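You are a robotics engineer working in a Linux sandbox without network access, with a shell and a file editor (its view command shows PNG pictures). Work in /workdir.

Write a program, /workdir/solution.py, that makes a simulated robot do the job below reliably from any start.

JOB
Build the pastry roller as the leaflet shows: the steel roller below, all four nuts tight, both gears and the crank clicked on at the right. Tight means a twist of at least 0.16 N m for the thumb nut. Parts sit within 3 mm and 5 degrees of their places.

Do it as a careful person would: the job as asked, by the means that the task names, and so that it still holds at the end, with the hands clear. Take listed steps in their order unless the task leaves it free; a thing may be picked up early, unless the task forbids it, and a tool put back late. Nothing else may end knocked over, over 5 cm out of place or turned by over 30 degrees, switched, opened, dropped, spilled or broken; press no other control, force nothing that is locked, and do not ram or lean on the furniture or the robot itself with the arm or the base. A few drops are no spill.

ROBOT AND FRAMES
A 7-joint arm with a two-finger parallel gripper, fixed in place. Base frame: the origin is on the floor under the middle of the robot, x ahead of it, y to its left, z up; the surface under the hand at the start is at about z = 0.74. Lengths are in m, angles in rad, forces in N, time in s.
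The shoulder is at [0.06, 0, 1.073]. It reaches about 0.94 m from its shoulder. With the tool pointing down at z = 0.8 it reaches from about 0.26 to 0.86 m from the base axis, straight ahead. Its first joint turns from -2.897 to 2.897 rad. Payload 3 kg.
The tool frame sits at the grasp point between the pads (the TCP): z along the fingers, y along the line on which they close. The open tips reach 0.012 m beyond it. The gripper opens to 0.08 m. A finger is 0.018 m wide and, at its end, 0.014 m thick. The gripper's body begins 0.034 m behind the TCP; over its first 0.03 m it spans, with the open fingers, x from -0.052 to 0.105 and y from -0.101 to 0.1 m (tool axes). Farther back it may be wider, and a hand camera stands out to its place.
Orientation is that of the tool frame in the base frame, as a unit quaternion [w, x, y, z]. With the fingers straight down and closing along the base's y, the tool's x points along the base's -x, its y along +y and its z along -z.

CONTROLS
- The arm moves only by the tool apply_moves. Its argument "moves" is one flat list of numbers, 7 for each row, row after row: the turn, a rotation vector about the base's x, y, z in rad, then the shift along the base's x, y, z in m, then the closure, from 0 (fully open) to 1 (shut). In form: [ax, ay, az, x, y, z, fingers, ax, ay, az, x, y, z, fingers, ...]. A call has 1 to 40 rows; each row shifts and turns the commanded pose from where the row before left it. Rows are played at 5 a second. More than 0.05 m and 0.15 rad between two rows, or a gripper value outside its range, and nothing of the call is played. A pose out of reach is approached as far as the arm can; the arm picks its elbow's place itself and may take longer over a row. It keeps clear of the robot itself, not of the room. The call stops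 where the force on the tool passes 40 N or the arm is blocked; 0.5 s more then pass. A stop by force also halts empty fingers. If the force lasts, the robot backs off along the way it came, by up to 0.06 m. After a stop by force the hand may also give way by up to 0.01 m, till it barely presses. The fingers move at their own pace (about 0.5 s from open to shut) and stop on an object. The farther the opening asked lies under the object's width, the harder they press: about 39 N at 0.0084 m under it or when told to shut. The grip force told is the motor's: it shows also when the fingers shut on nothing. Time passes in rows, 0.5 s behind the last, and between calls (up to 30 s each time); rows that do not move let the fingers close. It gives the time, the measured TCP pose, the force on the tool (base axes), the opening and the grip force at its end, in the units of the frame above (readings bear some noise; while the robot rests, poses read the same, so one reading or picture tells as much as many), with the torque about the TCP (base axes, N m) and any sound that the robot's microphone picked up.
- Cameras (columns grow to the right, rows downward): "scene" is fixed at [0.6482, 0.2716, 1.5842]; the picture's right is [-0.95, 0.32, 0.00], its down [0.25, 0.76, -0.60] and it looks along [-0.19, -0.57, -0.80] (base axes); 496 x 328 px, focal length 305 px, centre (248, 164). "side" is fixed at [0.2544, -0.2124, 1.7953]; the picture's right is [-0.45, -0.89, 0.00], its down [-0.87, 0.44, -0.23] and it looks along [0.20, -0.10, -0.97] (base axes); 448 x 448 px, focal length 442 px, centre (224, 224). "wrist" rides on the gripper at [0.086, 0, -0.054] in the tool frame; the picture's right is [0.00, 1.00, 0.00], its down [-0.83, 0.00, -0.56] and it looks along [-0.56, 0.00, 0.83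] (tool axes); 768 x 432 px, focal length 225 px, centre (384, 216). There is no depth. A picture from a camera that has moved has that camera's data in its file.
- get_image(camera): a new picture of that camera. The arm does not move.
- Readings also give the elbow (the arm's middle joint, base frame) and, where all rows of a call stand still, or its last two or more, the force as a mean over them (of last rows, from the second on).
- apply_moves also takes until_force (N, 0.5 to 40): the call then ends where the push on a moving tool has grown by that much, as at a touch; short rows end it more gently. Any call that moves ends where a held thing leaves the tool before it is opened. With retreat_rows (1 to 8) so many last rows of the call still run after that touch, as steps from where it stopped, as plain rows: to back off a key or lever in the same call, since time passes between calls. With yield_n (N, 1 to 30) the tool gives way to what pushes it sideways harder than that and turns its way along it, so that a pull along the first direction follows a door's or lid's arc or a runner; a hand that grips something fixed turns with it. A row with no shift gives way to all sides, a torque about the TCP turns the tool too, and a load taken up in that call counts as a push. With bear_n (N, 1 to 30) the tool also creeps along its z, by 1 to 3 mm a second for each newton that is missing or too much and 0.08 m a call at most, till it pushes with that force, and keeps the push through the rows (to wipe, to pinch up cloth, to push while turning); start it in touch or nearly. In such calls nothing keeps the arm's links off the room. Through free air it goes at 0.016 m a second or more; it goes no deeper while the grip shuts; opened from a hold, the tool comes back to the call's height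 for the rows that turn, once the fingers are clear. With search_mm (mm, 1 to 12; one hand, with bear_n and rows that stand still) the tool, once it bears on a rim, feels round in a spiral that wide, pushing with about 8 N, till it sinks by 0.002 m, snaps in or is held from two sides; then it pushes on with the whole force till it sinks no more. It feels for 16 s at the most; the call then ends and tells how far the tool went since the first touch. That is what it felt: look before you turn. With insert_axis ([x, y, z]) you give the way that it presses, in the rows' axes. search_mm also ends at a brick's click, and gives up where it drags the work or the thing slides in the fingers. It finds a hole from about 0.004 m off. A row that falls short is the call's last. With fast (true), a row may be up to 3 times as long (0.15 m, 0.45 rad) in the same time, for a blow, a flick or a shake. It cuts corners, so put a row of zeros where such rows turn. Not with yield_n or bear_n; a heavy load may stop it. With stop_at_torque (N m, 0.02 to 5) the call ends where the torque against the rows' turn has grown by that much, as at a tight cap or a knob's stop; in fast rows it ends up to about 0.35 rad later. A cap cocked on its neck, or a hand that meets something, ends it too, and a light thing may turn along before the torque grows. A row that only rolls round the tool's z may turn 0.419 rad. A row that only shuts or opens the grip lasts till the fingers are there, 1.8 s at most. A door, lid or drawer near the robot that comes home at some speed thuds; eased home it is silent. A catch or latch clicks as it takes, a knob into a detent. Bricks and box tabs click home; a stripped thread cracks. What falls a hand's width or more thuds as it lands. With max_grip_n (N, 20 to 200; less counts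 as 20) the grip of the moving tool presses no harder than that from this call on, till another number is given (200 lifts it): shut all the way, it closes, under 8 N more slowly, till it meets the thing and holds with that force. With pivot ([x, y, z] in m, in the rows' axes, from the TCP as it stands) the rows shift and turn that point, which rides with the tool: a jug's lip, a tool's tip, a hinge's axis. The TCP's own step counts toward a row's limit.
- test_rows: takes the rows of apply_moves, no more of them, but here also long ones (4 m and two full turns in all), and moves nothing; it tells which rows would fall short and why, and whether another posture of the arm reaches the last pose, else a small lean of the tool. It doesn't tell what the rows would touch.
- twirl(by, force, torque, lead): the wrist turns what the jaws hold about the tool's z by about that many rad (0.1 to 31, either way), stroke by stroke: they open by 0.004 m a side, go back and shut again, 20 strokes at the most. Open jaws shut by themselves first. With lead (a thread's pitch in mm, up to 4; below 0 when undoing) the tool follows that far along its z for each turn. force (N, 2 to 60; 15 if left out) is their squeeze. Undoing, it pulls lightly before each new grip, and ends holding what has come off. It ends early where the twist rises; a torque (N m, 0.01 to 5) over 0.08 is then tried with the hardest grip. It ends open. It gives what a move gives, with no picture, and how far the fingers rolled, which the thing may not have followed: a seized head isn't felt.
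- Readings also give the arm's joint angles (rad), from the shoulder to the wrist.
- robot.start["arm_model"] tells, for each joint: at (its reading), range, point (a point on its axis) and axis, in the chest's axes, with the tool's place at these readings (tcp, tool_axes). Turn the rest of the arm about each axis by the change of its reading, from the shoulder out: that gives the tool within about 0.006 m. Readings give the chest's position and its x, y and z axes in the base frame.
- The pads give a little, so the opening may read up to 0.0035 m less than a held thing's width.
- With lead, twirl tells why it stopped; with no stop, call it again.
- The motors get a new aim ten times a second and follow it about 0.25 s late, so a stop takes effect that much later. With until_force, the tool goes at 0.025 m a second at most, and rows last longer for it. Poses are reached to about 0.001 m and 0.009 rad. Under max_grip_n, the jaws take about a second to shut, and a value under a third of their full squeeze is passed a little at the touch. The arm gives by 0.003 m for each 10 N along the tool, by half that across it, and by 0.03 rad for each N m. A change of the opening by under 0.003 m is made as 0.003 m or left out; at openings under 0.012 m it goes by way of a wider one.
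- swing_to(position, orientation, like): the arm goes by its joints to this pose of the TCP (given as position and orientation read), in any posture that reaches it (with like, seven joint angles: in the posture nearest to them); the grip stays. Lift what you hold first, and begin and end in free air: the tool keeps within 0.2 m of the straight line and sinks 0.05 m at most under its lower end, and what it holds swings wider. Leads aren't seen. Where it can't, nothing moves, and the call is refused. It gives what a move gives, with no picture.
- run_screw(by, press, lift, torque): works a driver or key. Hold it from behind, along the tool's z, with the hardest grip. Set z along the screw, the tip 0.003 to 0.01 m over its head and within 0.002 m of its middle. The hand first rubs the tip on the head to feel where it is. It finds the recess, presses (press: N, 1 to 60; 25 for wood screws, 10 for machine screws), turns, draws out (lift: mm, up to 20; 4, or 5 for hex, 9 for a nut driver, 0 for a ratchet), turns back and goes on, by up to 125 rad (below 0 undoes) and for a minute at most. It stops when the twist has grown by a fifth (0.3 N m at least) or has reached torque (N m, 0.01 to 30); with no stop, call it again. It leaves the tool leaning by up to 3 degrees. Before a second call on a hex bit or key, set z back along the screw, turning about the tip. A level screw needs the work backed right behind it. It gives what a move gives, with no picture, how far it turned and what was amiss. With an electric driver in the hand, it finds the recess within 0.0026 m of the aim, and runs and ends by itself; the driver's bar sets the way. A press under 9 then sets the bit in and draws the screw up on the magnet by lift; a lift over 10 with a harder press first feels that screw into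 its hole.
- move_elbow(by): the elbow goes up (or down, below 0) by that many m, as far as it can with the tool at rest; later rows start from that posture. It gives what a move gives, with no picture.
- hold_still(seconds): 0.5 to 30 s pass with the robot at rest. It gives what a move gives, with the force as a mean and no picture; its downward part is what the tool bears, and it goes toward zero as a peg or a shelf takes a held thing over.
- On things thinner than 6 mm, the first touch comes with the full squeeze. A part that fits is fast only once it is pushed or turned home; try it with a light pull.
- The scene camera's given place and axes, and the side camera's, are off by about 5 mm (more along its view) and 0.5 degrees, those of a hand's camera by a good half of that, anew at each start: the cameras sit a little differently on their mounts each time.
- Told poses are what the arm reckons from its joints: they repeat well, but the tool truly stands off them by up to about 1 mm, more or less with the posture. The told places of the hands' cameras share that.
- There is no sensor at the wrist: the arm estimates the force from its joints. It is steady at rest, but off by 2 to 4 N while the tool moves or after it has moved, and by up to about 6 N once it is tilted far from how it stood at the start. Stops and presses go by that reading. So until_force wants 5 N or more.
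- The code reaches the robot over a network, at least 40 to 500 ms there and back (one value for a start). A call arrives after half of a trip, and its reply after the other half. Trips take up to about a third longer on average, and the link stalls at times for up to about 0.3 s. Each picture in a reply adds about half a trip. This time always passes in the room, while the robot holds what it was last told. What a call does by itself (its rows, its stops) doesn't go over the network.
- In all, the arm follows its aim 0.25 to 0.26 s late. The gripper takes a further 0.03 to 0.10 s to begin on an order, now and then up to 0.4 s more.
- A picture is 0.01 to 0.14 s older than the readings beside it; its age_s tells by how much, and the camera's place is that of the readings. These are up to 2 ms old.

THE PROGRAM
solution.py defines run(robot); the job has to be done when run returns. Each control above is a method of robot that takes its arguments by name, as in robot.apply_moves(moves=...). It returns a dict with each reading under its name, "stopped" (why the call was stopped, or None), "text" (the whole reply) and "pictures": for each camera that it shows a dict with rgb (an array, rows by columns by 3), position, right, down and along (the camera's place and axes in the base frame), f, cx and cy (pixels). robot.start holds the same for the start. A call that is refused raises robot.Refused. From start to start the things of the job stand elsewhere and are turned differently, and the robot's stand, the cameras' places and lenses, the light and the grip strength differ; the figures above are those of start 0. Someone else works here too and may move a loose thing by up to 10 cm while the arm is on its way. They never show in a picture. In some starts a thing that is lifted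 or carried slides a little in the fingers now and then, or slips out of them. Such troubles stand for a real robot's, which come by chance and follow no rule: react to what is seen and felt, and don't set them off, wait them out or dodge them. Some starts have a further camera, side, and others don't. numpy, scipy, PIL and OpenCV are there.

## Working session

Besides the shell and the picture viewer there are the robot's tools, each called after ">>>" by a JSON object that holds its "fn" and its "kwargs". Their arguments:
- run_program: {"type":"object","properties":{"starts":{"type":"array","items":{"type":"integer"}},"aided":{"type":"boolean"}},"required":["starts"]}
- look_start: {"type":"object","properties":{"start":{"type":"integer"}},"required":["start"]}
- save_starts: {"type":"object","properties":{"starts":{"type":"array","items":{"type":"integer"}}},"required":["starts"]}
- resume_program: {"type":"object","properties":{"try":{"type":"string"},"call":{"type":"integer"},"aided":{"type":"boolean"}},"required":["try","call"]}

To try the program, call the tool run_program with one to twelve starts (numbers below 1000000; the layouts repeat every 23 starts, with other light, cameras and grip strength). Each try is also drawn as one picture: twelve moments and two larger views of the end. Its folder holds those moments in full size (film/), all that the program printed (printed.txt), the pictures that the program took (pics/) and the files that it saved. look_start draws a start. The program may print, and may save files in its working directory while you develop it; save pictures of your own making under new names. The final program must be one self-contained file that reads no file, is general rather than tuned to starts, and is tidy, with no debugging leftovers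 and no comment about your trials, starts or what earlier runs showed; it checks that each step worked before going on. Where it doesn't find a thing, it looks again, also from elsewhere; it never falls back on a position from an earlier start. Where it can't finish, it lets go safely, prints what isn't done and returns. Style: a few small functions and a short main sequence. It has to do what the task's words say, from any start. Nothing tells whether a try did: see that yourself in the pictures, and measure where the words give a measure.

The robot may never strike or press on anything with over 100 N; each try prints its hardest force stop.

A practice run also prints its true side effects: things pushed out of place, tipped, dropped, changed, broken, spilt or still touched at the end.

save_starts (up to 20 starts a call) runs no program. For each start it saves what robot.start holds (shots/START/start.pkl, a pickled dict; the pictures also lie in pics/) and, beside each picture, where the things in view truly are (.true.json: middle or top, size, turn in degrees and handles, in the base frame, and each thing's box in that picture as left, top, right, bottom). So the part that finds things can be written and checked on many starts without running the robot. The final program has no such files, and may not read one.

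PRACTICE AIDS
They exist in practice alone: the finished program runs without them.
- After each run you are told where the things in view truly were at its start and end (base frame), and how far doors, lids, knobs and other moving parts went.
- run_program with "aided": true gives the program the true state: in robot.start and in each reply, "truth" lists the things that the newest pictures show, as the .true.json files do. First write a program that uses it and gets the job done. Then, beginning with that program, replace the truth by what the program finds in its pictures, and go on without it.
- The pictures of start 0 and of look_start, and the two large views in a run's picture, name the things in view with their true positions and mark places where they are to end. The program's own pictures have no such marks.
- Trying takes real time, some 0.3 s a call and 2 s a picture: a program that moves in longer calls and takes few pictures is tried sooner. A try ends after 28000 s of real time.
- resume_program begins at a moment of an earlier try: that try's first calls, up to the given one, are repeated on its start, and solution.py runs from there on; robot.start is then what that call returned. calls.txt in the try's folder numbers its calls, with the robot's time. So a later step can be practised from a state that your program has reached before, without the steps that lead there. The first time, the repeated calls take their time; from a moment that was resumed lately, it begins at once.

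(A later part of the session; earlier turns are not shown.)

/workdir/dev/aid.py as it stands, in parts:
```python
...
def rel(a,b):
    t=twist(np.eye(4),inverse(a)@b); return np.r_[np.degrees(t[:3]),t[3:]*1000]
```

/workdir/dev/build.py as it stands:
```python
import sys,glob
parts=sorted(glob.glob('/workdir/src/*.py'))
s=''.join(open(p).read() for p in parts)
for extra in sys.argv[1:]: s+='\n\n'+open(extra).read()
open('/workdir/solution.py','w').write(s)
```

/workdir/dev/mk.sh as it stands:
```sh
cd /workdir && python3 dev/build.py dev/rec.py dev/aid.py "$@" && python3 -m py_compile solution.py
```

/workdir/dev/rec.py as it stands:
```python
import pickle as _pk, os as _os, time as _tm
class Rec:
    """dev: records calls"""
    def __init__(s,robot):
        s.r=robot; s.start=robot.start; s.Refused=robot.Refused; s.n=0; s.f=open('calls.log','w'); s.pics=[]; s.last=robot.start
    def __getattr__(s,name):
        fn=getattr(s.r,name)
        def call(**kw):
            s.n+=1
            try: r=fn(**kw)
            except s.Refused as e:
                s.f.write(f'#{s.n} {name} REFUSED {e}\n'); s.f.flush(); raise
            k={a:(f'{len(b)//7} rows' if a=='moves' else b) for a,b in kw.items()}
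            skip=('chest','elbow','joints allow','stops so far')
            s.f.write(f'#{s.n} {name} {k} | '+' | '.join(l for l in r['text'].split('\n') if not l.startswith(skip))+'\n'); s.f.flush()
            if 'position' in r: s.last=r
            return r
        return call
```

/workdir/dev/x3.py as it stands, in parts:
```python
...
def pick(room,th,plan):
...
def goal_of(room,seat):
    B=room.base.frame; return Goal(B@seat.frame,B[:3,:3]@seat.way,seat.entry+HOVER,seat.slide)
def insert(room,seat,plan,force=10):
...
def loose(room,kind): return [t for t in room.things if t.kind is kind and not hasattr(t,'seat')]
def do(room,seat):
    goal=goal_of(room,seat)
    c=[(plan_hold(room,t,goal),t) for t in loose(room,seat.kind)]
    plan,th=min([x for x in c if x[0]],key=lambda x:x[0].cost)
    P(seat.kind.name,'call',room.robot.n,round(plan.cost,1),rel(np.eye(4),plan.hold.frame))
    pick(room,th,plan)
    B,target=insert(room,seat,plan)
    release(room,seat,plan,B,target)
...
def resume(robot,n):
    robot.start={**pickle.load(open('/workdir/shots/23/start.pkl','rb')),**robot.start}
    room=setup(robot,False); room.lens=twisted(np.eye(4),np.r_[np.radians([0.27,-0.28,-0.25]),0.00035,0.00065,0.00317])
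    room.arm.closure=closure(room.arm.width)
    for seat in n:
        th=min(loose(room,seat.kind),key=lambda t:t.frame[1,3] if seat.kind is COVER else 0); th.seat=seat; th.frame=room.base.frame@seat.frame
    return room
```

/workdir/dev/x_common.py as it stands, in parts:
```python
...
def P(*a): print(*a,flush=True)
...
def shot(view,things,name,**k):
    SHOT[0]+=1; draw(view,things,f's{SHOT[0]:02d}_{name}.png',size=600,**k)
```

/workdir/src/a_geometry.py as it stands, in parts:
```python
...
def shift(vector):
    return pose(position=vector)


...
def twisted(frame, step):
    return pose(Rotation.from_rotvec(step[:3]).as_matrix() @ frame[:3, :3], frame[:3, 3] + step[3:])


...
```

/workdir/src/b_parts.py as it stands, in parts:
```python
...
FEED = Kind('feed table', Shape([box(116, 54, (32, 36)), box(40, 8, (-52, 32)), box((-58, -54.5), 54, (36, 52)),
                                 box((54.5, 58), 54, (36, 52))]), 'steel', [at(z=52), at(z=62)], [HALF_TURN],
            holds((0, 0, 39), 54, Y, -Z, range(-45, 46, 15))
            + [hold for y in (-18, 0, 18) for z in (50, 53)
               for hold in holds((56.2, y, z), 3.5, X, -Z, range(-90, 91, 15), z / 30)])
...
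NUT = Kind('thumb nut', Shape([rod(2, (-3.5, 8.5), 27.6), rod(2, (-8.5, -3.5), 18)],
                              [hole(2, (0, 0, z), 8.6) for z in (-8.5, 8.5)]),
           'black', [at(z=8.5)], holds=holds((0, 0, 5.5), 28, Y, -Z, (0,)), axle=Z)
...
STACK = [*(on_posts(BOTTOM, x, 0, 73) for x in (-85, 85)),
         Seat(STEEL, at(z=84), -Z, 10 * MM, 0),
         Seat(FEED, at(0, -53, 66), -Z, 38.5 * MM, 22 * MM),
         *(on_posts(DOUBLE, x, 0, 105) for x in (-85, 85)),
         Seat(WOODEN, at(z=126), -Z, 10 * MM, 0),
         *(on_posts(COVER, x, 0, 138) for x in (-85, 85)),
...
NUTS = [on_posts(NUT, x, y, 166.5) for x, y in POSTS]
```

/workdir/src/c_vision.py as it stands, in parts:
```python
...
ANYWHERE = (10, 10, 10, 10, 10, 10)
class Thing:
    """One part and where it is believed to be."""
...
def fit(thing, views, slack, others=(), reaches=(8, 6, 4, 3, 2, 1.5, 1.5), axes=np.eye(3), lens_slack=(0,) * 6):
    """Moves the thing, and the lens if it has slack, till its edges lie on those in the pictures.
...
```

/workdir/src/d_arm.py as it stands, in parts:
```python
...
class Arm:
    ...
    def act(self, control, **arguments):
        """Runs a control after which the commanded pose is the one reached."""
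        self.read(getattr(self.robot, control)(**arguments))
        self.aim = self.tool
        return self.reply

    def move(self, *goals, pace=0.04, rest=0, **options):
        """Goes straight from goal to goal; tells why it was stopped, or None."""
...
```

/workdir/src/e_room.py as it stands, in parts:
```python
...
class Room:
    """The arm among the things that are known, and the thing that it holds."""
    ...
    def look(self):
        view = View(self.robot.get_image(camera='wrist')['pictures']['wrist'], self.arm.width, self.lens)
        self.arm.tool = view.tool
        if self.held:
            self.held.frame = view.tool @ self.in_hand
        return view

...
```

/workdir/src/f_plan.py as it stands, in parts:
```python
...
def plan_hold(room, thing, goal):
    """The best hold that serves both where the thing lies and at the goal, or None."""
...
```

View /workdir/runs/014_start23/film.png

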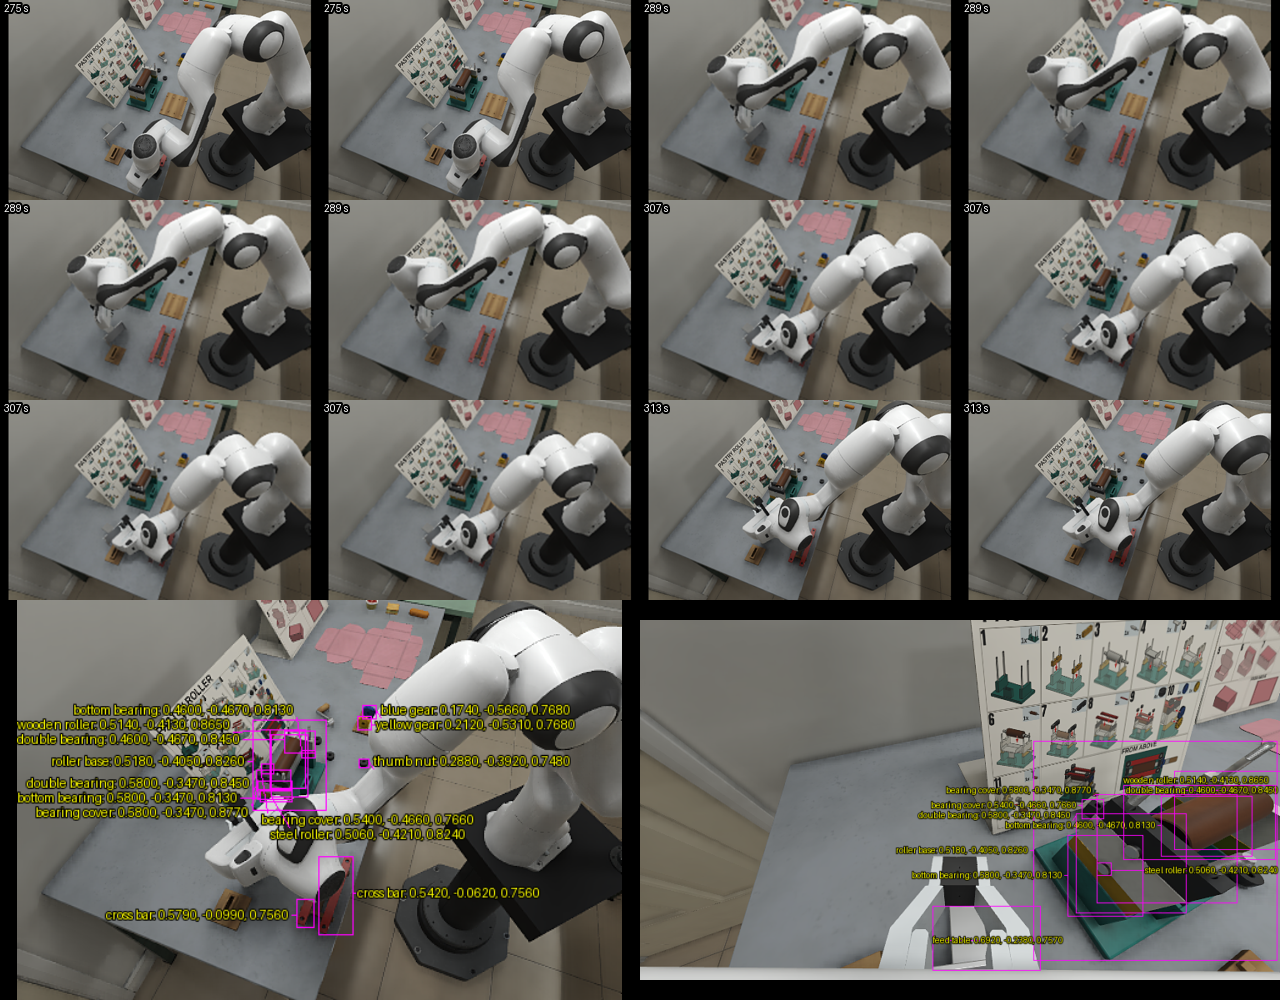

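```bash
cd /workdir && cat > dev/x5.py <<'E'
def run(robot):
    robot.start={**pickle.load(open('/workdir/shots/23/start.pkl','rb')),**robot.start}
    rec=Rec(robot); room=Room(rec); arm=room.arm; arm.closure=1.0
    P(arm.width,arm.tool[:3,3]); T=arm.aim
    for i in range(10):
        for dz in (0.12,0):
            s=arm.move(shift(dz*Z)@T,pace=0.045); P(i,dz,s,arm.width,arm.tool[2,3])
            if s: return
        room.look()
E
sh dev/mk.sh dev/x_common.py dev/x3.py dev/x5.py
```

```text
(no output)
```

>>> {"fn": "resume_program", "kwargs": {"try": "014_start23", "call": 183}}

```text
start 23: the program ran to its end; ended at 342 s after 30 calls; force stops 0; side effects: pr table is still touched; picture: runs/015_start23/film.png
truly, at the start (base frame, m): roller base middle [0.518, -0.405, 0.826], turned -135.0 degrees; bottom bearing middle [0.612, -0.235, 0.751], turned -64.0 degrees; bottom bearing middle [0.826, -0.346, 0.751], turned 141.0 degrees; double bearing middle [0.66, -0.31, 0.761], turned -87.0 degrees; double bearing middle [0.764, -0.385, 0.761], turned -140.0 degrees; bearing cover middle [0.67, -0.144, 0.752], turned -119.0 degrees; bearing cover middle [0.672, 0.017, 0.752], turned -148.0 degrees; steel roller middle [0.367, -0.251, 0.768], turned 136.0 degrees; wooden roller middle [0.427, -0.293, 0.768], turned 136.0 degrees; feed table middle [0.804, -0.23, 0.792], turned 11.0 degrees; cross bar middle [0.542, -0.062, 0.756], turned -135.0 degrees; cross bar middle [0.579, -0.099, 0.756], turned -135.0 degrees; yellow gear middle [0.212, -0.531, 0.768], turned 133.0 degrees; blue gear middle [0.174, -0.566, 0.768], turned 133.0 degrees; thumb nut middle [0.288, -0.392, 0.748], turned 125.0 degrees; thumb nut middle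 [0.209, -0.427, 0.748], turned -31.0 degrees
truly, at the end (base frame, m): roller base middle [0.518, -0.405, 0.826], turned -135.0 degrees; bottom bearing middle [0.58, -0.347, 0.813], turned -135.0 degrees; bottom bearing middle [0.46, -0.467, 0.813], turned 45.0 degrees; double bearing middle [0.58, -0.347, 0.845], turned -135.0 degrees; double bearing middle [0.46, -0.467, 0.845], turned -135.0 degrees; bearing cover middle [0.58, -0.347, 0.877], turned -135.0 degrees; bearing cover middle [0.54, -0.466, 0.766], turned 61.0 degrees; steel roller middle [0.506, -0.421, 0.824], turned 135.0 degrees; wooden roller middle [0.514, -0.413, 0.865], turned 135.0 degrees; feed table middle [0.766, -0.255, 0.795], turned 24.0 degrees; cross bar middle [0.542, -0.062, 0.756], turned -135.0 degrees; cross bar middle [0.579, -0.099, 0.756], turned -135.0 degrees; yellow gear middle [0.212, -0.531, 0.768], turned 133.0 degrees; blue gear middle [0.174, -0.566, 0.768], turned 133.0 degrees; thumb nut middle [0.288, -0.392, 0.748], turned 125.0 degrees; thumb nut middle [0.209, -0.427, 0.748], turned -31.0 degrees
0.0037 [ 0.7  -0.24  0.83]
0 0.12 None 0.0037 0.9524
0 0 None 0.0037 0.833
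1 0.12 None 0.0037 0.9524
1 0 None 0.0037 0.8326
2 0.12 None 0.0037 0.9523
2 0 None 0.0037 0.8334
3 0.12 None 0.0037 0.9524
3 0 None 0.0037 0.8327
4 0.12 None 0.0037 0.9522
4 0 None 0.0037 0.8324
5 0.12 None 0.0037 0.9523
5 0 None 0.0037 0.8326
6 0.12 None 0.0037 0.9523
6 0 None 0.0037 0.8324
7 0.12 None 0.0037 0.9519
7 0 None 0.0037 0.8335
8 0.12 None 0.0037 0.9525
8 0 None 0.0037 0.833
9 0.12 None 0.0037 0.9528
9 0 None 0.0037 0.8322
```

```bash
cd /workdir
cat > dev/x4.py <<'E'
def run(robot):
    room=resume(robot,STACK[:3]+STACK[4:8]); arm=room.arm
    feed=loose(room,FEED)[0]; feed.frame=twisted(np.eye(4),np.r_[np.radians([21.69,-95.19,-126.57]),0.7652,-0.2565,0.757])
    for seat in STACK[8:9]+[STACK[3]]+STACK[9:]: do(room,seat)
    P('nuts',room.robot.n)
    seat=NUTS[2]; goal=goal_of(room,seat); th=loose(room,NUT)[0]; plan=plan_hold(room,th,goal)
    pick(room,th,plan); plan=plan._replace(place=plan.place._replace(short=seat.entry-0.004))
    B,target=insert(room,seat,plan,6)
    P('twirl',room.robot.n)
    r=arm.act('twirl',by=6.3,lead=2.0,torque=0.2); P(r['text'])
    v=room.look(); room.held=None; t2=Thing(NUT,th.frame); P(fit(t2,[v],ANYWHERE),rel(B@target,t2.frame)); shot(v,[t2],'nut')
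E
sh dev/mk.sh dev/x_common.py dev/x3.py dev/x4.py
```

```text
(no output)
```

>>> {"fn": "resume_program", "kwargs": {"try": "012_start23", "call": 165}}

```text
start 23: the program crashed; ended at 278 s after 8 calls; force stops 0; side effects: none; picture: runs/016_start23/film.png
truly, at the start (base frame, m): roller base middle [0.518, -0.405, 0.826], turned -135.0 degrees; bottom bearing middle [0.612, -0.235, 0.751], turned -64.0 degrees; bottom bearing middle [0.826, -0.346, 0.751], turned 141.0 degrees; double bearing middle [0.66, -0.31, 0.761], turned -87.0 degrees; double bearing middle [0.764, -0.385, 0.761], turned -140.0 degrees; bearing cover middle [0.67, -0.144, 0.752], turned -119.0 degrees; bearing cover middle [0.672, 0.017, 0.752], turned -148.0 degrees; steel roller middle [0.367, -0.251, 0.768], turned 136.0 degrees; wooden roller middle [0.427, -0.293, 0.768], turned 136.0 degrees; feed table middle [0.804, -0.23, 0.792], turned 11.0 degrees; cross bar middle [0.542, -0.062, 0.756], turned -135.0 degrees; cross bar middle [0.579, -0.099, 0.756], turned -135.0 degrees; yellow gear middle [0.212, -0.531, 0.768], turned 133.0 degrees; blue gear middle [0.174, -0.566, 0.768], turned 133.0 degrees; thumb nut middle [0.288, -0.392, 0.748], turned 125.0 degrees; thumb nut middle [0.209, -0.427, 0.748], turned -31.0 degrees
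truly, at the end (base frame, m): roller base middle [0.518, -0.405, 0.826], turned -135.0 degrees; bottom bearing middle [0.58, -0.347, 0.813], turned -135.0 degrees; bottom bearing middle [0.46, -0.467, 0.813], turned 45.0 degrees; double bearing middle [0.58, -0.347, 0.845], turned -135.0 degrees; double bearing middle [0.46, -0.467, 0.845], turned -135.0 degrees; bearing cover middle [0.58, -0.347, 0.877], turned -135.0 degrees; bearing cover middle [0.68, 0.004, 0.752], turned -112.0 degrees; steel roller middle [0.506, -0.421, 0.824], turned 135.0 degrees; wooden roller middle [0.514, -0.413, 0.865], turned 135.0 degrees; feed table middle [0.765, -0.257, 0.757], turned 26.0 degrees; cross bar middle [0.542, -0.062, 0.756], turned -135.0 degrees; cross bar middle [0.579, -0.099, 0.756], turned -135.0 degrees; yellow gear middle [0.212, -0.531, 0.768], turned 133.0 degrees; blue gear middle [0.174, -0.566, 0.768], turned 133.0 degrees; thumb nut middle [0.288, -0.392, 0.748], turned 125.0 degrees; thumb nut middle [0.209, -0.427, 0.748], turned -31.0 degrees
bearing cover call 0 0.8 [ 127.28 -127.28    0.      0.      0.      7.  ]
 relook 0.89 [-0.05 -0.   -0.08 -0.22 -1.03  0.09]
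 at None [-0.12  0.27  0.04  0.26  0.38  0.51]
 width 0.0156 40.8 [ 0.5 -0.2 -1. ] None
 lift None [ 0.2 -0.8  0.8]
  lifted held 0.96 [ 0.1 -0.6 -0.1 -0.5 -0.1 -1.1] base 0 [0. 0. 0. 0. 0. 0.] bias [ 0.2 -0.3 -0.3]
Traceback (most recent call last):
  File "solution.py", line 854, in run
    for seat in STACK[8:9]+[STACK[3]]+STACK[9:]: do(room,seat)
                                                 ~~^^^^^^^^^^^
  File "solution.py", line 830, in do
    B,target=insert(room,seat,plan)
             ~~~~~~^^^^^^^^^^^^^^^^
  File "solution.py", line 809, in insert
    room.travel(tool_at(room.base.frame,seat.entry+HOVER))
    ~~~~~~~~~~~^^^^^^^^^^^^^^^^^^^^^^^^^^^^^^^^^^^^^^^^^^^
  File "solution.py", line 591, in travel
    raise Trouble(stopped)
<run_path>.Trouble: stopped in row 5: the held thing left the tool; the commanded pose is now the measured one
```

```bash
cd /workdir && python3 - <<'E'
import cv2,numpy as np
ims=[]
for s in range(23):
    im=cv2.imread(f'shots/{s}/pics/000_scene.png'); cv2.putText(im,str(s),(4,22),0,0.8,(0,255,255),2); ims.append(cv2.resize(im,(400,264)))
ims+=[np.zeros_like(ims[0])]*2
cv2.imwrite('tmp/a.png',np.vstack([np.hstack(ims[r:r+5]) for r in range(0,25,5)]))
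E
```

```text
(no output)
```

View /workdir/tmp/a.png

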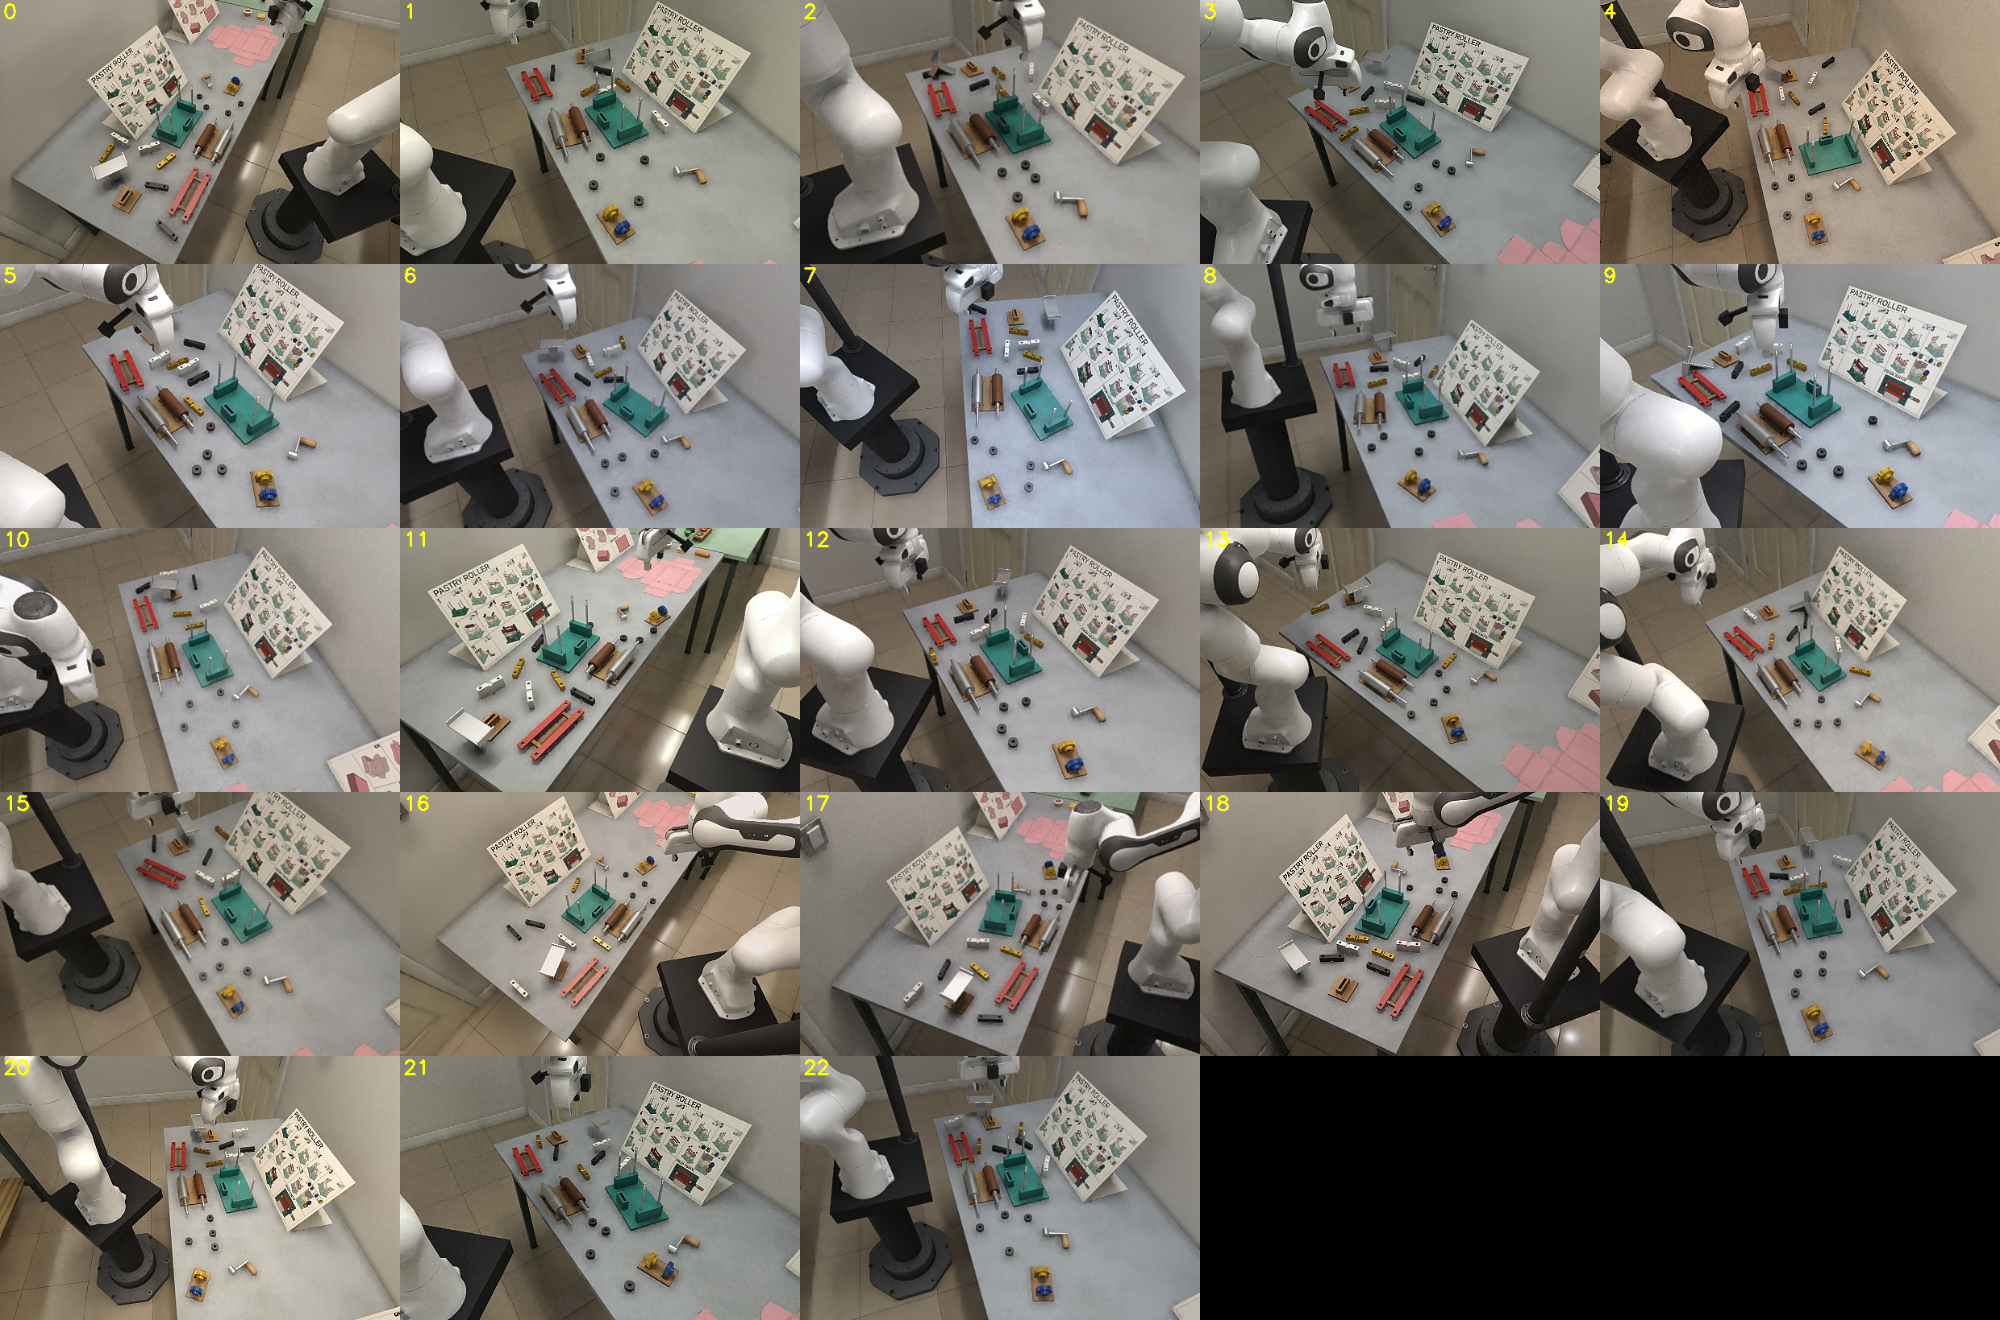

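```bash
cd /workdir && sh dev/mk.sh dev/t_survey.py && sed -i 's/^def run(robot):$/def run(robot):/' solution.py && echo ok
```

```text
ok
```

>>> {"fn": "run_program", "kwargs": {"starts": [2,4,5,9,10,12,14,16], "aided": true}}

```text
start 2: the program ran to its end; ended at 63 s after 41 calls; force stops 0; side effects: none; picture: runs/017_start2/film.png
truly, at the start (base frame, m): roller base middle [0.502, 0.13, 0.826], turned -90.0 degrees; bottom bearing middle [0.587, 0.444, 0.751], turned 7.0 degrees; bottom bearing middle [0.544, 0.321, 0.751], turned -180.0 degrees; double bearing middle [0.701, 0.377, 0.761], turned 149.0 degrees; double bearing middle [0.628, 0.183, 0.761], turned -177.0 degrees; bearing cover middle [0.347, 0.561, 0.752], turned 92.0 degrees; bearing cover middle [0.485, 0.4, 0.752], turned -81.0 degrees; steel roller middle [0.316, 0.124, 0.768], turned -178.0 degrees; wooden roller middle [0.388, 0.139, 0.768], turned -178.0 degrees; feed table middle [0.396, 0.558, 0.77], turned 69.0 degrees; cross bar middle [0.298, 0.384, 0.756], turned -97.0 degrees; cross bar middle [0.349, 0.378, 0.756], turned -97.0 degrees; yellow gear middle [0.345, -0.191, 0.768], turned 180.0 degrees; blue gear middle [0.345, -0.243, 0.768], turned 180.0 degrees; thumb nut middle [0.445, -0.091, 0.748], turned 98.0 degrees; thumb nut middle [0.37, -0.031, 0.748], turned 117.0 degrees
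truly, at the end (base frame, m): roller base middle [0.502, 0.13, 0.826], turned -90.0 degrees; bottom bearing middle [0.587, 0.444, 0.751], turned 7.0 degrees; bottom bearing middle [0.544, 0.321, 0.751], turned -180.0 degrees; double bearing middle [0.701, 0.377, 0.761], turned 149.0 degrees; double bearing middle [0.628, 0.183, 0.761], turned -177.0 degrees; bearing cover middle [0.347, 0.561, 0.752], turned 92.0 degrees; bearing cover middle [0.485, 0.4, 0.752], turned -81.0 degrees; steel roller middle [0.316, 0.124, 0.768], turned -178.0 degrees; wooden roller middle [0.388, 0.139, 0.768], turned -178.0 degrees; feed table middle [0.396, 0.558, 0.77], turned 69.0 degrees; cross bar middle [0.298, 0.384, 0.756], turned -97.0 degrees; cross bar middle [0.349, 0.378, 0.756], turned -97.0 degrees; yellow gear middle [0.345, -0.191, 0.768], turned 180.0 degrees; blue gear middle [0.345, -0.243, 0.768], turned 180.0 degrees; thumb nut middle [0.445, -0.091, 0.748], turned 98.0 degrees; thumb nut middle [0.37, -0.031, 0.748], turned 117.0 degrees

start 4: the program ran to its end; ended at 50 s after 41 calls; force stops 0; side effects: none; picture: runs/017_start4/film.png
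truly, at the start (base frame, m): roller base middle [0.638, 0.254, 0.826], turned -136.0 degrees; bottom bearing middle [0.371, 0.444, 0.751], turned 60.0 degrees; bottom bearing middle [0.563, 0.369, 0.751], turned -153.0 degrees; double bearing middle [0.321, 0.42, 0.761], turned -142.0 degrees; double bearing middle [0.398, 0.579, 0.761], turned -174.0 degrees; bearing cover middle [0.403, 0.744, 0.752], turned 164.0 degrees; bearing cover middle [0.491, 0.435, 0.752], turned -25.0 degrees; steel roller middle [0.411, 0.154, 0.768], turned -135.0 degrees; wooden roller middle [0.454, 0.214, 0.768], turned -135.0 degrees; feed table middle [0.238, 0.522, 0.792], turned 178.0 degrees; cross bar middle [0.212, 0.339, 0.756], turned -48.0 degrees; cross bar middle [0.251, 0.374, 0.756], turned -48.0 degrees; yellow gear middle [0.704, -0.013, 0.768], turned -138.0 degrees; blue gear middle [0.739, -0.052, 0.768], turned -138.0 degrees; thumb nut middle [0.522, 0.034, 0.748], turned 155.0 degrees; thumb nut middle [0.615, -0.038, 0.748], turned 162.0 degrees
truly, at the end (base frame, m): roller base middle [0.638, 0.254, 0.826], turned -136.0 degrees; bottom bearing middle [0.371, 0.444, 0.751], turned 60.0 degrees; bottom bearing middle [0.563, 0.369, 0.751], turned -153.0 degrees; double bearing middle [0.321, 0.42, 0.761], turned -142.0 degrees; double bearing middle [0.398, 0.579, 0.761], turned -174.0 degrees; bearing cover middle [0.403, 0.744, 0.752], turned 164.0 degrees; bearing cover middle [0.491, 0.435, 0.752], turned -25.0 degrees; steel roller middle [0.411, 0.154, 0.768], turned -135.0 degrees; wooden roller middle [0.454, 0.214, 0.768], turned -135.0 degrees; feed table middle [0.238, 0.522, 0.792], turned 178.0 degrees; cross bar middle [0.212, 0.339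, 0.756], turned -48.0 degrees; cross bar middle [0.251, 0.374, 0.756], turned -48.0 degrees; yellow gear middle [0.704, -0.013, 0.768], turned -138.0 degrees; blue gear middle [0.739, -0.052, 0.768], turned -138.0 degrees; thumb nut middle [0.522, 0.034, 0.748], turned 155.0 degrees; thumb nut middle [0.615, -0.038, 0.748], turned 162.0 degrees

start 5: the program ran to its end; ended at 60 s after 41 calls; force stops 0; side effects: none; picture: runs/017_start5/film.png
truly, at the start (base frame, m): roller base middle [0.679, 0.069, 0.826], turned -92.0 degrees; bottom bearing middle [0.568, 0.17, 0.751], turned 5.0 degrees; bottom bearing middle [0.636, 0.367, 0.751], turned 82.0 degrees; double bearing middle [0.588, 0.41, 0.761], turned -85.0 degrees; double bearing middle [0.65, 0.317, 0.761], turned -89.0 degrees; bearing cover middle [0.653, 0.261, 0.752], turned -90.0 degrees; bearing cover middle [0.746, 0.418, 0.752], turned -147.0 degrees; steel roller middle [0.44, 0.182, 0.768], turned -180.0 degrees; wooden roller middle [0.512, 0.194, 0.768], turned -180.0 degrees; feed table middle [0.747, 0.585, 0.792], turned -96.0 degrees; cross bar middle [0.443, 0.448, 0.756], turned -101.0 degrees; cross bar middle [0.494, 0.438, 0.756], turned -101.0 degrees; yellow gear middle [0.573, -0.152, 0.768], turned 148.0 degrees; blue gear middle [0.545, -0.196, 0.768], turned 148.0 degrees; thumb nut middle [0.444, -0.022, 0.748], turned 162.0 degrees; thumb nut middle [0.501, -0.061, 0.748], turned -163.0 degrees
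truly, at the end (base frame, m): roller base middle [0.679, 0.069, 0.826], turned -92.0 degrees; bottom bearing middle [0.568, 0.17, 0.751], turned 5.0 degrees; bottom bearing middle [0.636, 0.367, 0.751], turned 82.0 degrees; double bearing middle [0.588, 0.41, 0.761], turned -85.0 degrees; double bearing middle [0.65, 0.317, 0.761], turned -89.0 degrees; bearing cover middle [0.653, 0.261, 0.752], turned -90.0 degrees; bearing cover middle [0.746, 0.418, 0.752], turned -147.0 degrees; steel roller middle [0.44, 0.182, 0.768], turned -180.0 degrees; wooden roller middle [0.512, 0.194, 0.768], turned -180.0 degrees; feed table middle [0.747, 0.585, 0.792], turned -96.0 degrees; cross bar middle [0.443, 0.448, 0.756], turned -101.0 degrees; cross bar middle [0.494, 0.438, 0.756], turned -101.0 degrees; yellow gear middle [0.573, -0.152, 0.768], turned 148.0 degrees; blue gear middle [0.545, -0.196, 0.768], turned 148.0 degrees; thumb nut middle [0.444, -0.022, 0.748], turned 162.0 degrees; thumb nut middle [0.501, -0.061, 0.748], turned -163.0 degrees

start 9: the program ran to its end; ended at 59 s after 41 calls; force stops 0; side effects: none; picture: runs/017_start9/film.png
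truly, at the start (base frame, m): roller base middle [0.333, 0.449, 0.826], turned 129.0 degrees; bottom bearing middle [0.194, 0.625, 0.751], turned -58.0 degrees; bottom bearing middle [0.324, 0.653, 0.751], turned 49.0 degrees; double bearing middle [0.231, 0.752, 0.761], turned 89.0 degrees; double bearing middle [0.119, 0.786, 0.761], turned 150.0 degrees; bearing cover middle [0.11, 0.626, 0.752], turned 165.0 degrees; bearing cover middle [0.107, 0.401, 0.752], turned 150.0 degrees; steel roller middle [0.207, 0.284, 0.768], turned -142.0 degrees; wooden roller middle [0.256, 0.339, 0.768], turned -142.0 degrees; feed table middle [-0.033, 0.67, 0.757], turned -87.0 degrees; cross bar middle [-0.021, 0.504, 0.756], turned -50.0 degrees; cross bar middle [0.02, 0.538, 0.756], turned -50.0 degrees; yellow gear middle [0.522, 0.124, 0.768], turned -157.0 degrees; blue gear middle [0.542, 0.076, 0.768], turned -157.0 degrees; thumb nut middle [0.317, 0.182, 0.748], turned 126.0 degrees; thumb nut middle [0.409, 0.158, 0.748], turned 101.0 degrees
truly, at the end (base frame, m): roller base middle [0.333, 0.449, 0.826], turned 129.0 degrees; bottom bearing middle [0.194, 0.625, 0.751], turned -58.0 degrees; bottom bearing middle [0.324, 0.653, 0.751], turned 49.0 degrees; double bearing middle [0.231, 0.752, 0.761], turned 89.0 degrees; double bearing middle [0.119, 0.786, 0.761], turned 150.0 degrees; bearing cover middle [0.11, 0.626, 0.752], turned 165.0 degrees; bearing cover middle [0.107, 0.401, 0.752], turned 150.0 degrees; steel roller middle [0.207, 0.284, 0.768], turned -142.0 degrees; wooden roller middle [0.256, 0.339, 0.768], turned -142.0 degrees; feed table middle [-0.033, 0.67, 0.757], turned -87.0 degrees; cross bar middle [-0.021, 0.504, 0.756],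 turned -50.0 degrees; cross bar middle [0.02, 0.538, 0.756], turned -50.0 degrees; yellow gear middle [0.522, 0.124, 0.768], turned -157.0 degrees; blue gear middle [0.542, 0.076, 0.768], turned -157.0 degrees; thumb nut middle [0.317, 0.182, 0.748], turned 126.0 degrees; thumb nut middle [0.409, 0.158, 0.748], turned 101.0 degrees

start 10: the program ran to its end; ended at 57 s after 35 calls; force stops 0; side effects: none; picture: runs/017_start10/film.png
truly, at the start (base frame, m): roller base middle [0.752, -0.128, 0.826], turned -87.0 degrees; bottom bearing middle [0.762, 0.047, 0.751], turned 84.0 degrees; bottom bearing middle [0.732, 0.129, 0.751], turned -106.0 degrees; double bearing middle [0.745, 0.375, 0.761], turned 81.0 degrees; double bearing middle [0.855, 0.121, 0.761], turned 97.0 degrees; bearing cover middle [0.61, 0.348, 0.752], turned 109.0 degrees; bearing cover middle [0.851, 0.297, 0.752], turned 169.0 degrees; steel roller middle [0.548, -0.096, 0.768], turned 176.0 degrees; wooden roller middle [0.621, -0.089, 0.768], turned 176.0 degrees; feed table middle [0.697, 0.249, 0.802], turned -27.0 degrees; cross bar middle [0.551, 0.19, 0.756], turned -90.0 degrees; cross bar middle [0.603, 0.19, 0.756], turned -90.0 degrees; yellow gear middle [0.675, -0.464, 0.768], turned -174.0 degrees; blue gear middle [0.681, -0.516, 0.768], turned -174.0 degrees; thumb nut middle [0.624, -0.285, 0.748], turned -51.0 degrees; thumb nut middle [0.577, -0.359, 0.748], turned -29.0 degrees
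truly, at the end (base frame, m): roller base middle [0.752, -0.128, 0.826], turned -87.0 degrees; bottom bearing middle [0.762, 0.047, 0.751], turned 84.0 degrees; bottom bearing middle [0.732, 0.129, 0.751], turned -106.0 degrees; double bearing middle [0.745, 0.375, 0.761], turned 81.0 degrees; double bearing middle [0.855, 0.121, 0.761], turned 97.0 degrees; bearing cover middle [0.61, 0.348, 0.752], turned 109.0 degrees; bearing cover middle [0.851, 0.297, 0.752], turned 169.0 degrees; steel roller middle [0.548, -0.096, 0.768], turned 176.0 degrees; wooden roller middle [0.621, -0.089, 0.768], turned 176.0 degrees; feed table middle [0.697, 0.249, 0.802], turned -27.0 degrees; cross bar middle [0.551, 0.19, 0.756], turned -90.0 degrees; cross bar middle [0.603, 0.19, 0.756], turned -90.0 degrees; yellow gear middle [0.675, -0.464, 0.768], turned -174.0 degrees; blue gear middle [0.681, -0.516, 0.768], turned -174.0 degrees; thumb nut middle [0.624, -0.285, 0.748], turned -51.0 degrees; thumb nut middle [0.577, -0.359, 0.748], turned -29.0 degrees
no ik [ 0.74 -0.13  1.07]
no ik [ 0.74 -0.12  1.07]
no ik [ 0.76 -0.13  0.98]

start 12: the program ran to its end; ended at 53 s after 41 calls; force stops 0; side effects: none; picture: runs/017_start12/film.png
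truly, at the start (base frame, m): roller base middle [0.384, 0.384, 0.826], turned 134.0 degrees; bottom bearing middle [0.122, 0.314, 0.751], turned -143.0 degrees; bottom bearing middle [0.449, 0.493, 0.751], turned -120.0 degrees; double bearing middle [0.247, 0.47, 0.761], turned -36.0 degrees; double bearing middle [0.39, 0.575, 0.761], turned 6.0 degrees; bearing cover middle [0.149, 0.553, 0.752], turned -51.0 degrees; bearing cover middle [0.249, 0.6, 0.752], turned -13.0 degrees; steel roller middle [0.279, 0.213, 0.768], turned -138.0 degrees; wooden roller middle [0.324, 0.27, 0.768], turned -138.0 degrees; feed table middle [0.252, 0.775, 0.792], turned 97.0 degrees; cross bar middle [0.063, 0.436, 0.756], turned -46.0 degrees; cross bar middle [0.1, 0.472, 0.756], turned -46.0 degrees; yellow gear middle [0.621, 0.071, 0.768], turned -152.0 degrees; blue gear middle [0.646, 0.026, 0.768], turned -152.0 degrees; thumb nut middle [0.477, 0.057, 0.748], turned 51.0 degrees; thumb nut middle [0.436, 0.09, 0.748], turned 39.0 degrees
truly, at the end (base frame, m): roller base middle [0.384, 0.384, 0.826], turned 134.0 degrees; bottom bearing middle [0.122, 0.314, 0.751], turned -143.0 degrees; bottom bearing middle [0.449, 0.493, 0.751], turned -120.0 degrees; double bearing middle [0.247, 0.47, 0.761], turned -36.0 degrees; double bearing middle [0.39, 0.575, 0.761], turned 6.0 degrees; bearing cover middle [0.149, 0.553, 0.752], turned -51.0 degrees; bearing cover middle [0.249, 0.6, 0.752], turned -13.0 degrees; steel roller middle [0.279, 0.213, 0.768], turned -138.0 degrees; wooden roller middle [0.324, 0.27, 0.768], turned -138.0 degrees; feed table middle [0.252, 0.775, 0.792], turned 97.0 degrees; cross bar middle [0.063, 0.436, 0.756], turned -46.0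 degrees; cross bar middle [0.1, 0.472, 0.756], turned -46.0 degrees; yellow gear middle [0.621, 0.071, 0.768], turned -152.0 degrees; blue gear middle [0.646, 0.026, 0.768], turned -152.0 degrees; thumb nut middle [0.477, 0.057, 0.748], turned 51.0 degrees; thumb nut middle [0.436, 0.09, 0.748], turned 39.0 degrees

start 14: the program ran to its end; ended at 62 s after 41 calls; force stops 0; side effects: none; picture: runs/017_start14/film.png
truly, at the start (base frame, m): roller base middle [0.404, 0.447, 0.826], turned -45.0 degrees; bottom bearing middle [0.195, 0.545, 0.751], turned -176.0 degrees; bottom bearing middle [0.58, 0.446, 0.751], turned -98.0 degrees; double bearing middle [0.478, 0.551, 0.761], turned 13.0 degrees; double bearing middle [0.072, 0.667, 0.761], turned 52.0 degrees; bearing cover middle [0.276, 0.605, 0.752], turned -18.0 degrees; bearing cover middle [0.319, 0.694, 0.752], turned -175.0 degrees; steel roller middle [0.252, 0.315, 0.768], turned -139.0 degrees; wooden roller middle [0.298, 0.372, 0.768], turned -139.0 degrees; feed table middle [0.275, 0.779, 0.766], turned -81.0 degrees; cross bar middle [0.065, 0.496, 0.756], turned -37.0 degrees; cross bar middle [0.097, 0.537, 0.756], turned -37.0 degrees; yellow gear middle [0.625, 0.108, 0.768], turned -118.0 degrees; blue gear middle [0.671, 0.084, 0.768], turned -118.0 degrees; thumb nut middle [0.375, 0.175, 0.748], turned -147.0 degrees; thumb nut middle [0.448, 0.183, 0.748], turned 42.0 degrees
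truly, at the end (base frame, m): roller base middle [0.404, 0.447, 0.826], turned -45.0 degrees; bottom bearing middle [0.195, 0.545, 0.751], turned -176.0 degrees; bottom bearing middle [0.58, 0.446, 0.751], turned -98.0 degrees; double bearing middle [0.478, 0.551, 0.761], turned 13.0 degrees; double bearing middle [0.072, 0.667, 0.761], turned 52.0 degrees; bearing cover middle [0.276, 0.605, 0.752], turned -18.0 degrees; bearing cover middle [0.319, 0.694, 0.752], turned -175.0 degrees; steel roller middle [0.252, 0.315, 0.768], turned -139.0 degrees; wooden roller middle [0.298, 0.372, 0.768], turned -139.0 degrees; feed table middle [0.275, 0.779, 0.766], turned -81.0 degrees; cross bar middle [0.065, 0.496, 0.756], turned -37.0 degrees; cross bar middle [0.097, 0.537, 0.756], turned -37.0 degrees; yellow gear middle [0.625, 0.108, 0.768], turned -118.0 degrees; blue gear middle [0.671, 0.084, 0.768], turned -118.0 degrees; thumb nut middle [0.375, 0.175, 0.748], turned -147.0 degrees; thumb nut middle [0.448, 0.183, 0.748], turned 42.0 degrees

start 16: the program ran to its end; ended at 61 s after 41 calls; force stops 0; side effects: none; picture: runs/017_start16/film.png
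truly, at the start (base frame, m): roller base middle [0.461, 0.454, 0.826], turned -49.0 degrees; bottom bearing middle [0.278, 0.43, 0.751], turned 132.0 degrees; bottom bearing middle [0.599, 0.495, 0.751], turned 64.0 degrees; double bearing middle [0.305, 0.567, 0.761], turned -47.0 degrees; double bearing middle [0.143, 0.76, 0.761], turned 130.0 degrees; bearing cover middle [0.419, 0.694, 0.752], turned -25.0 degrees; bearing cover middle [0.393, 0.784, 0.752], turned 125.0 degrees; steel roller middle [0.352, 0.281, 0.768], turned -136.0 degrees; wooden roller middle [0.395, 0.34, 0.768], turned -136.0 degrees; feed table middle [0.203, 0.622, 0.802], turned -28.0 degrees; cross bar middle [0.117, 0.503, 0.756], turned -51.0 degrees; cross bar middle [0.157, 0.536, 0.756], turned -51.0 degrees; yellow gear middle [0.649, 0.154, 0.768], turned -149.0 degrees; blue gear middle [0.676, 0.11, 0.768], turned -149.0 degrees; thumb nut middle [0.447, 0.163, 0.748], turned 143.0 degrees; thumb nut middle [0.55, 0.174, 0.748], turned 126.0 degrees
truly, at the end (base frame, m): roller base middle [0.461, 0.454, 0.826], turned -49.0 degrees; bottom bearing middle [0.278, 0.43, 0.751], turned 132.0 degrees; bottom bearing middle [0.599, 0.495, 0.751], turned 64.0 degrees; double bearing middle [0.305, 0.567, 0.761], turned -47.0 degrees; double bearing middle [0.143, 0.76, 0.761], turned 130.0 degrees; bearing cover middle [0.419, 0.694, 0.752], turned -25.0 degrees; bearing cover middle [0.393, 0.784, 0.752], turned 125.0 degrees; steel roller middle [0.352, 0.281, 0.768], turned -136.0 degrees; wooden roller middle [0.395, 0.34, 0.768], turned -136.0 degrees; feed table middle [0.203, 0.622, 0.802], turned -28.0 degrees; cross bar middle [0.117, 0.503, 0.756], turned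 -51.0 degrees; cross bar middle [0.157, 0.536, 0.756], turned -51.0 degrees; yellow gear middle [0.649, 0.154, 0.768], turned -149.0 degrees; blue gear middle [0.676, 0.11, 0.768], turned -149.0 degrees; thumb nut middle [0.447, 0.163, 0.748], turned 143.0 degrees; thumb nut middle [0.55, 0.174, 0.748], turned 126.0 degrees
```

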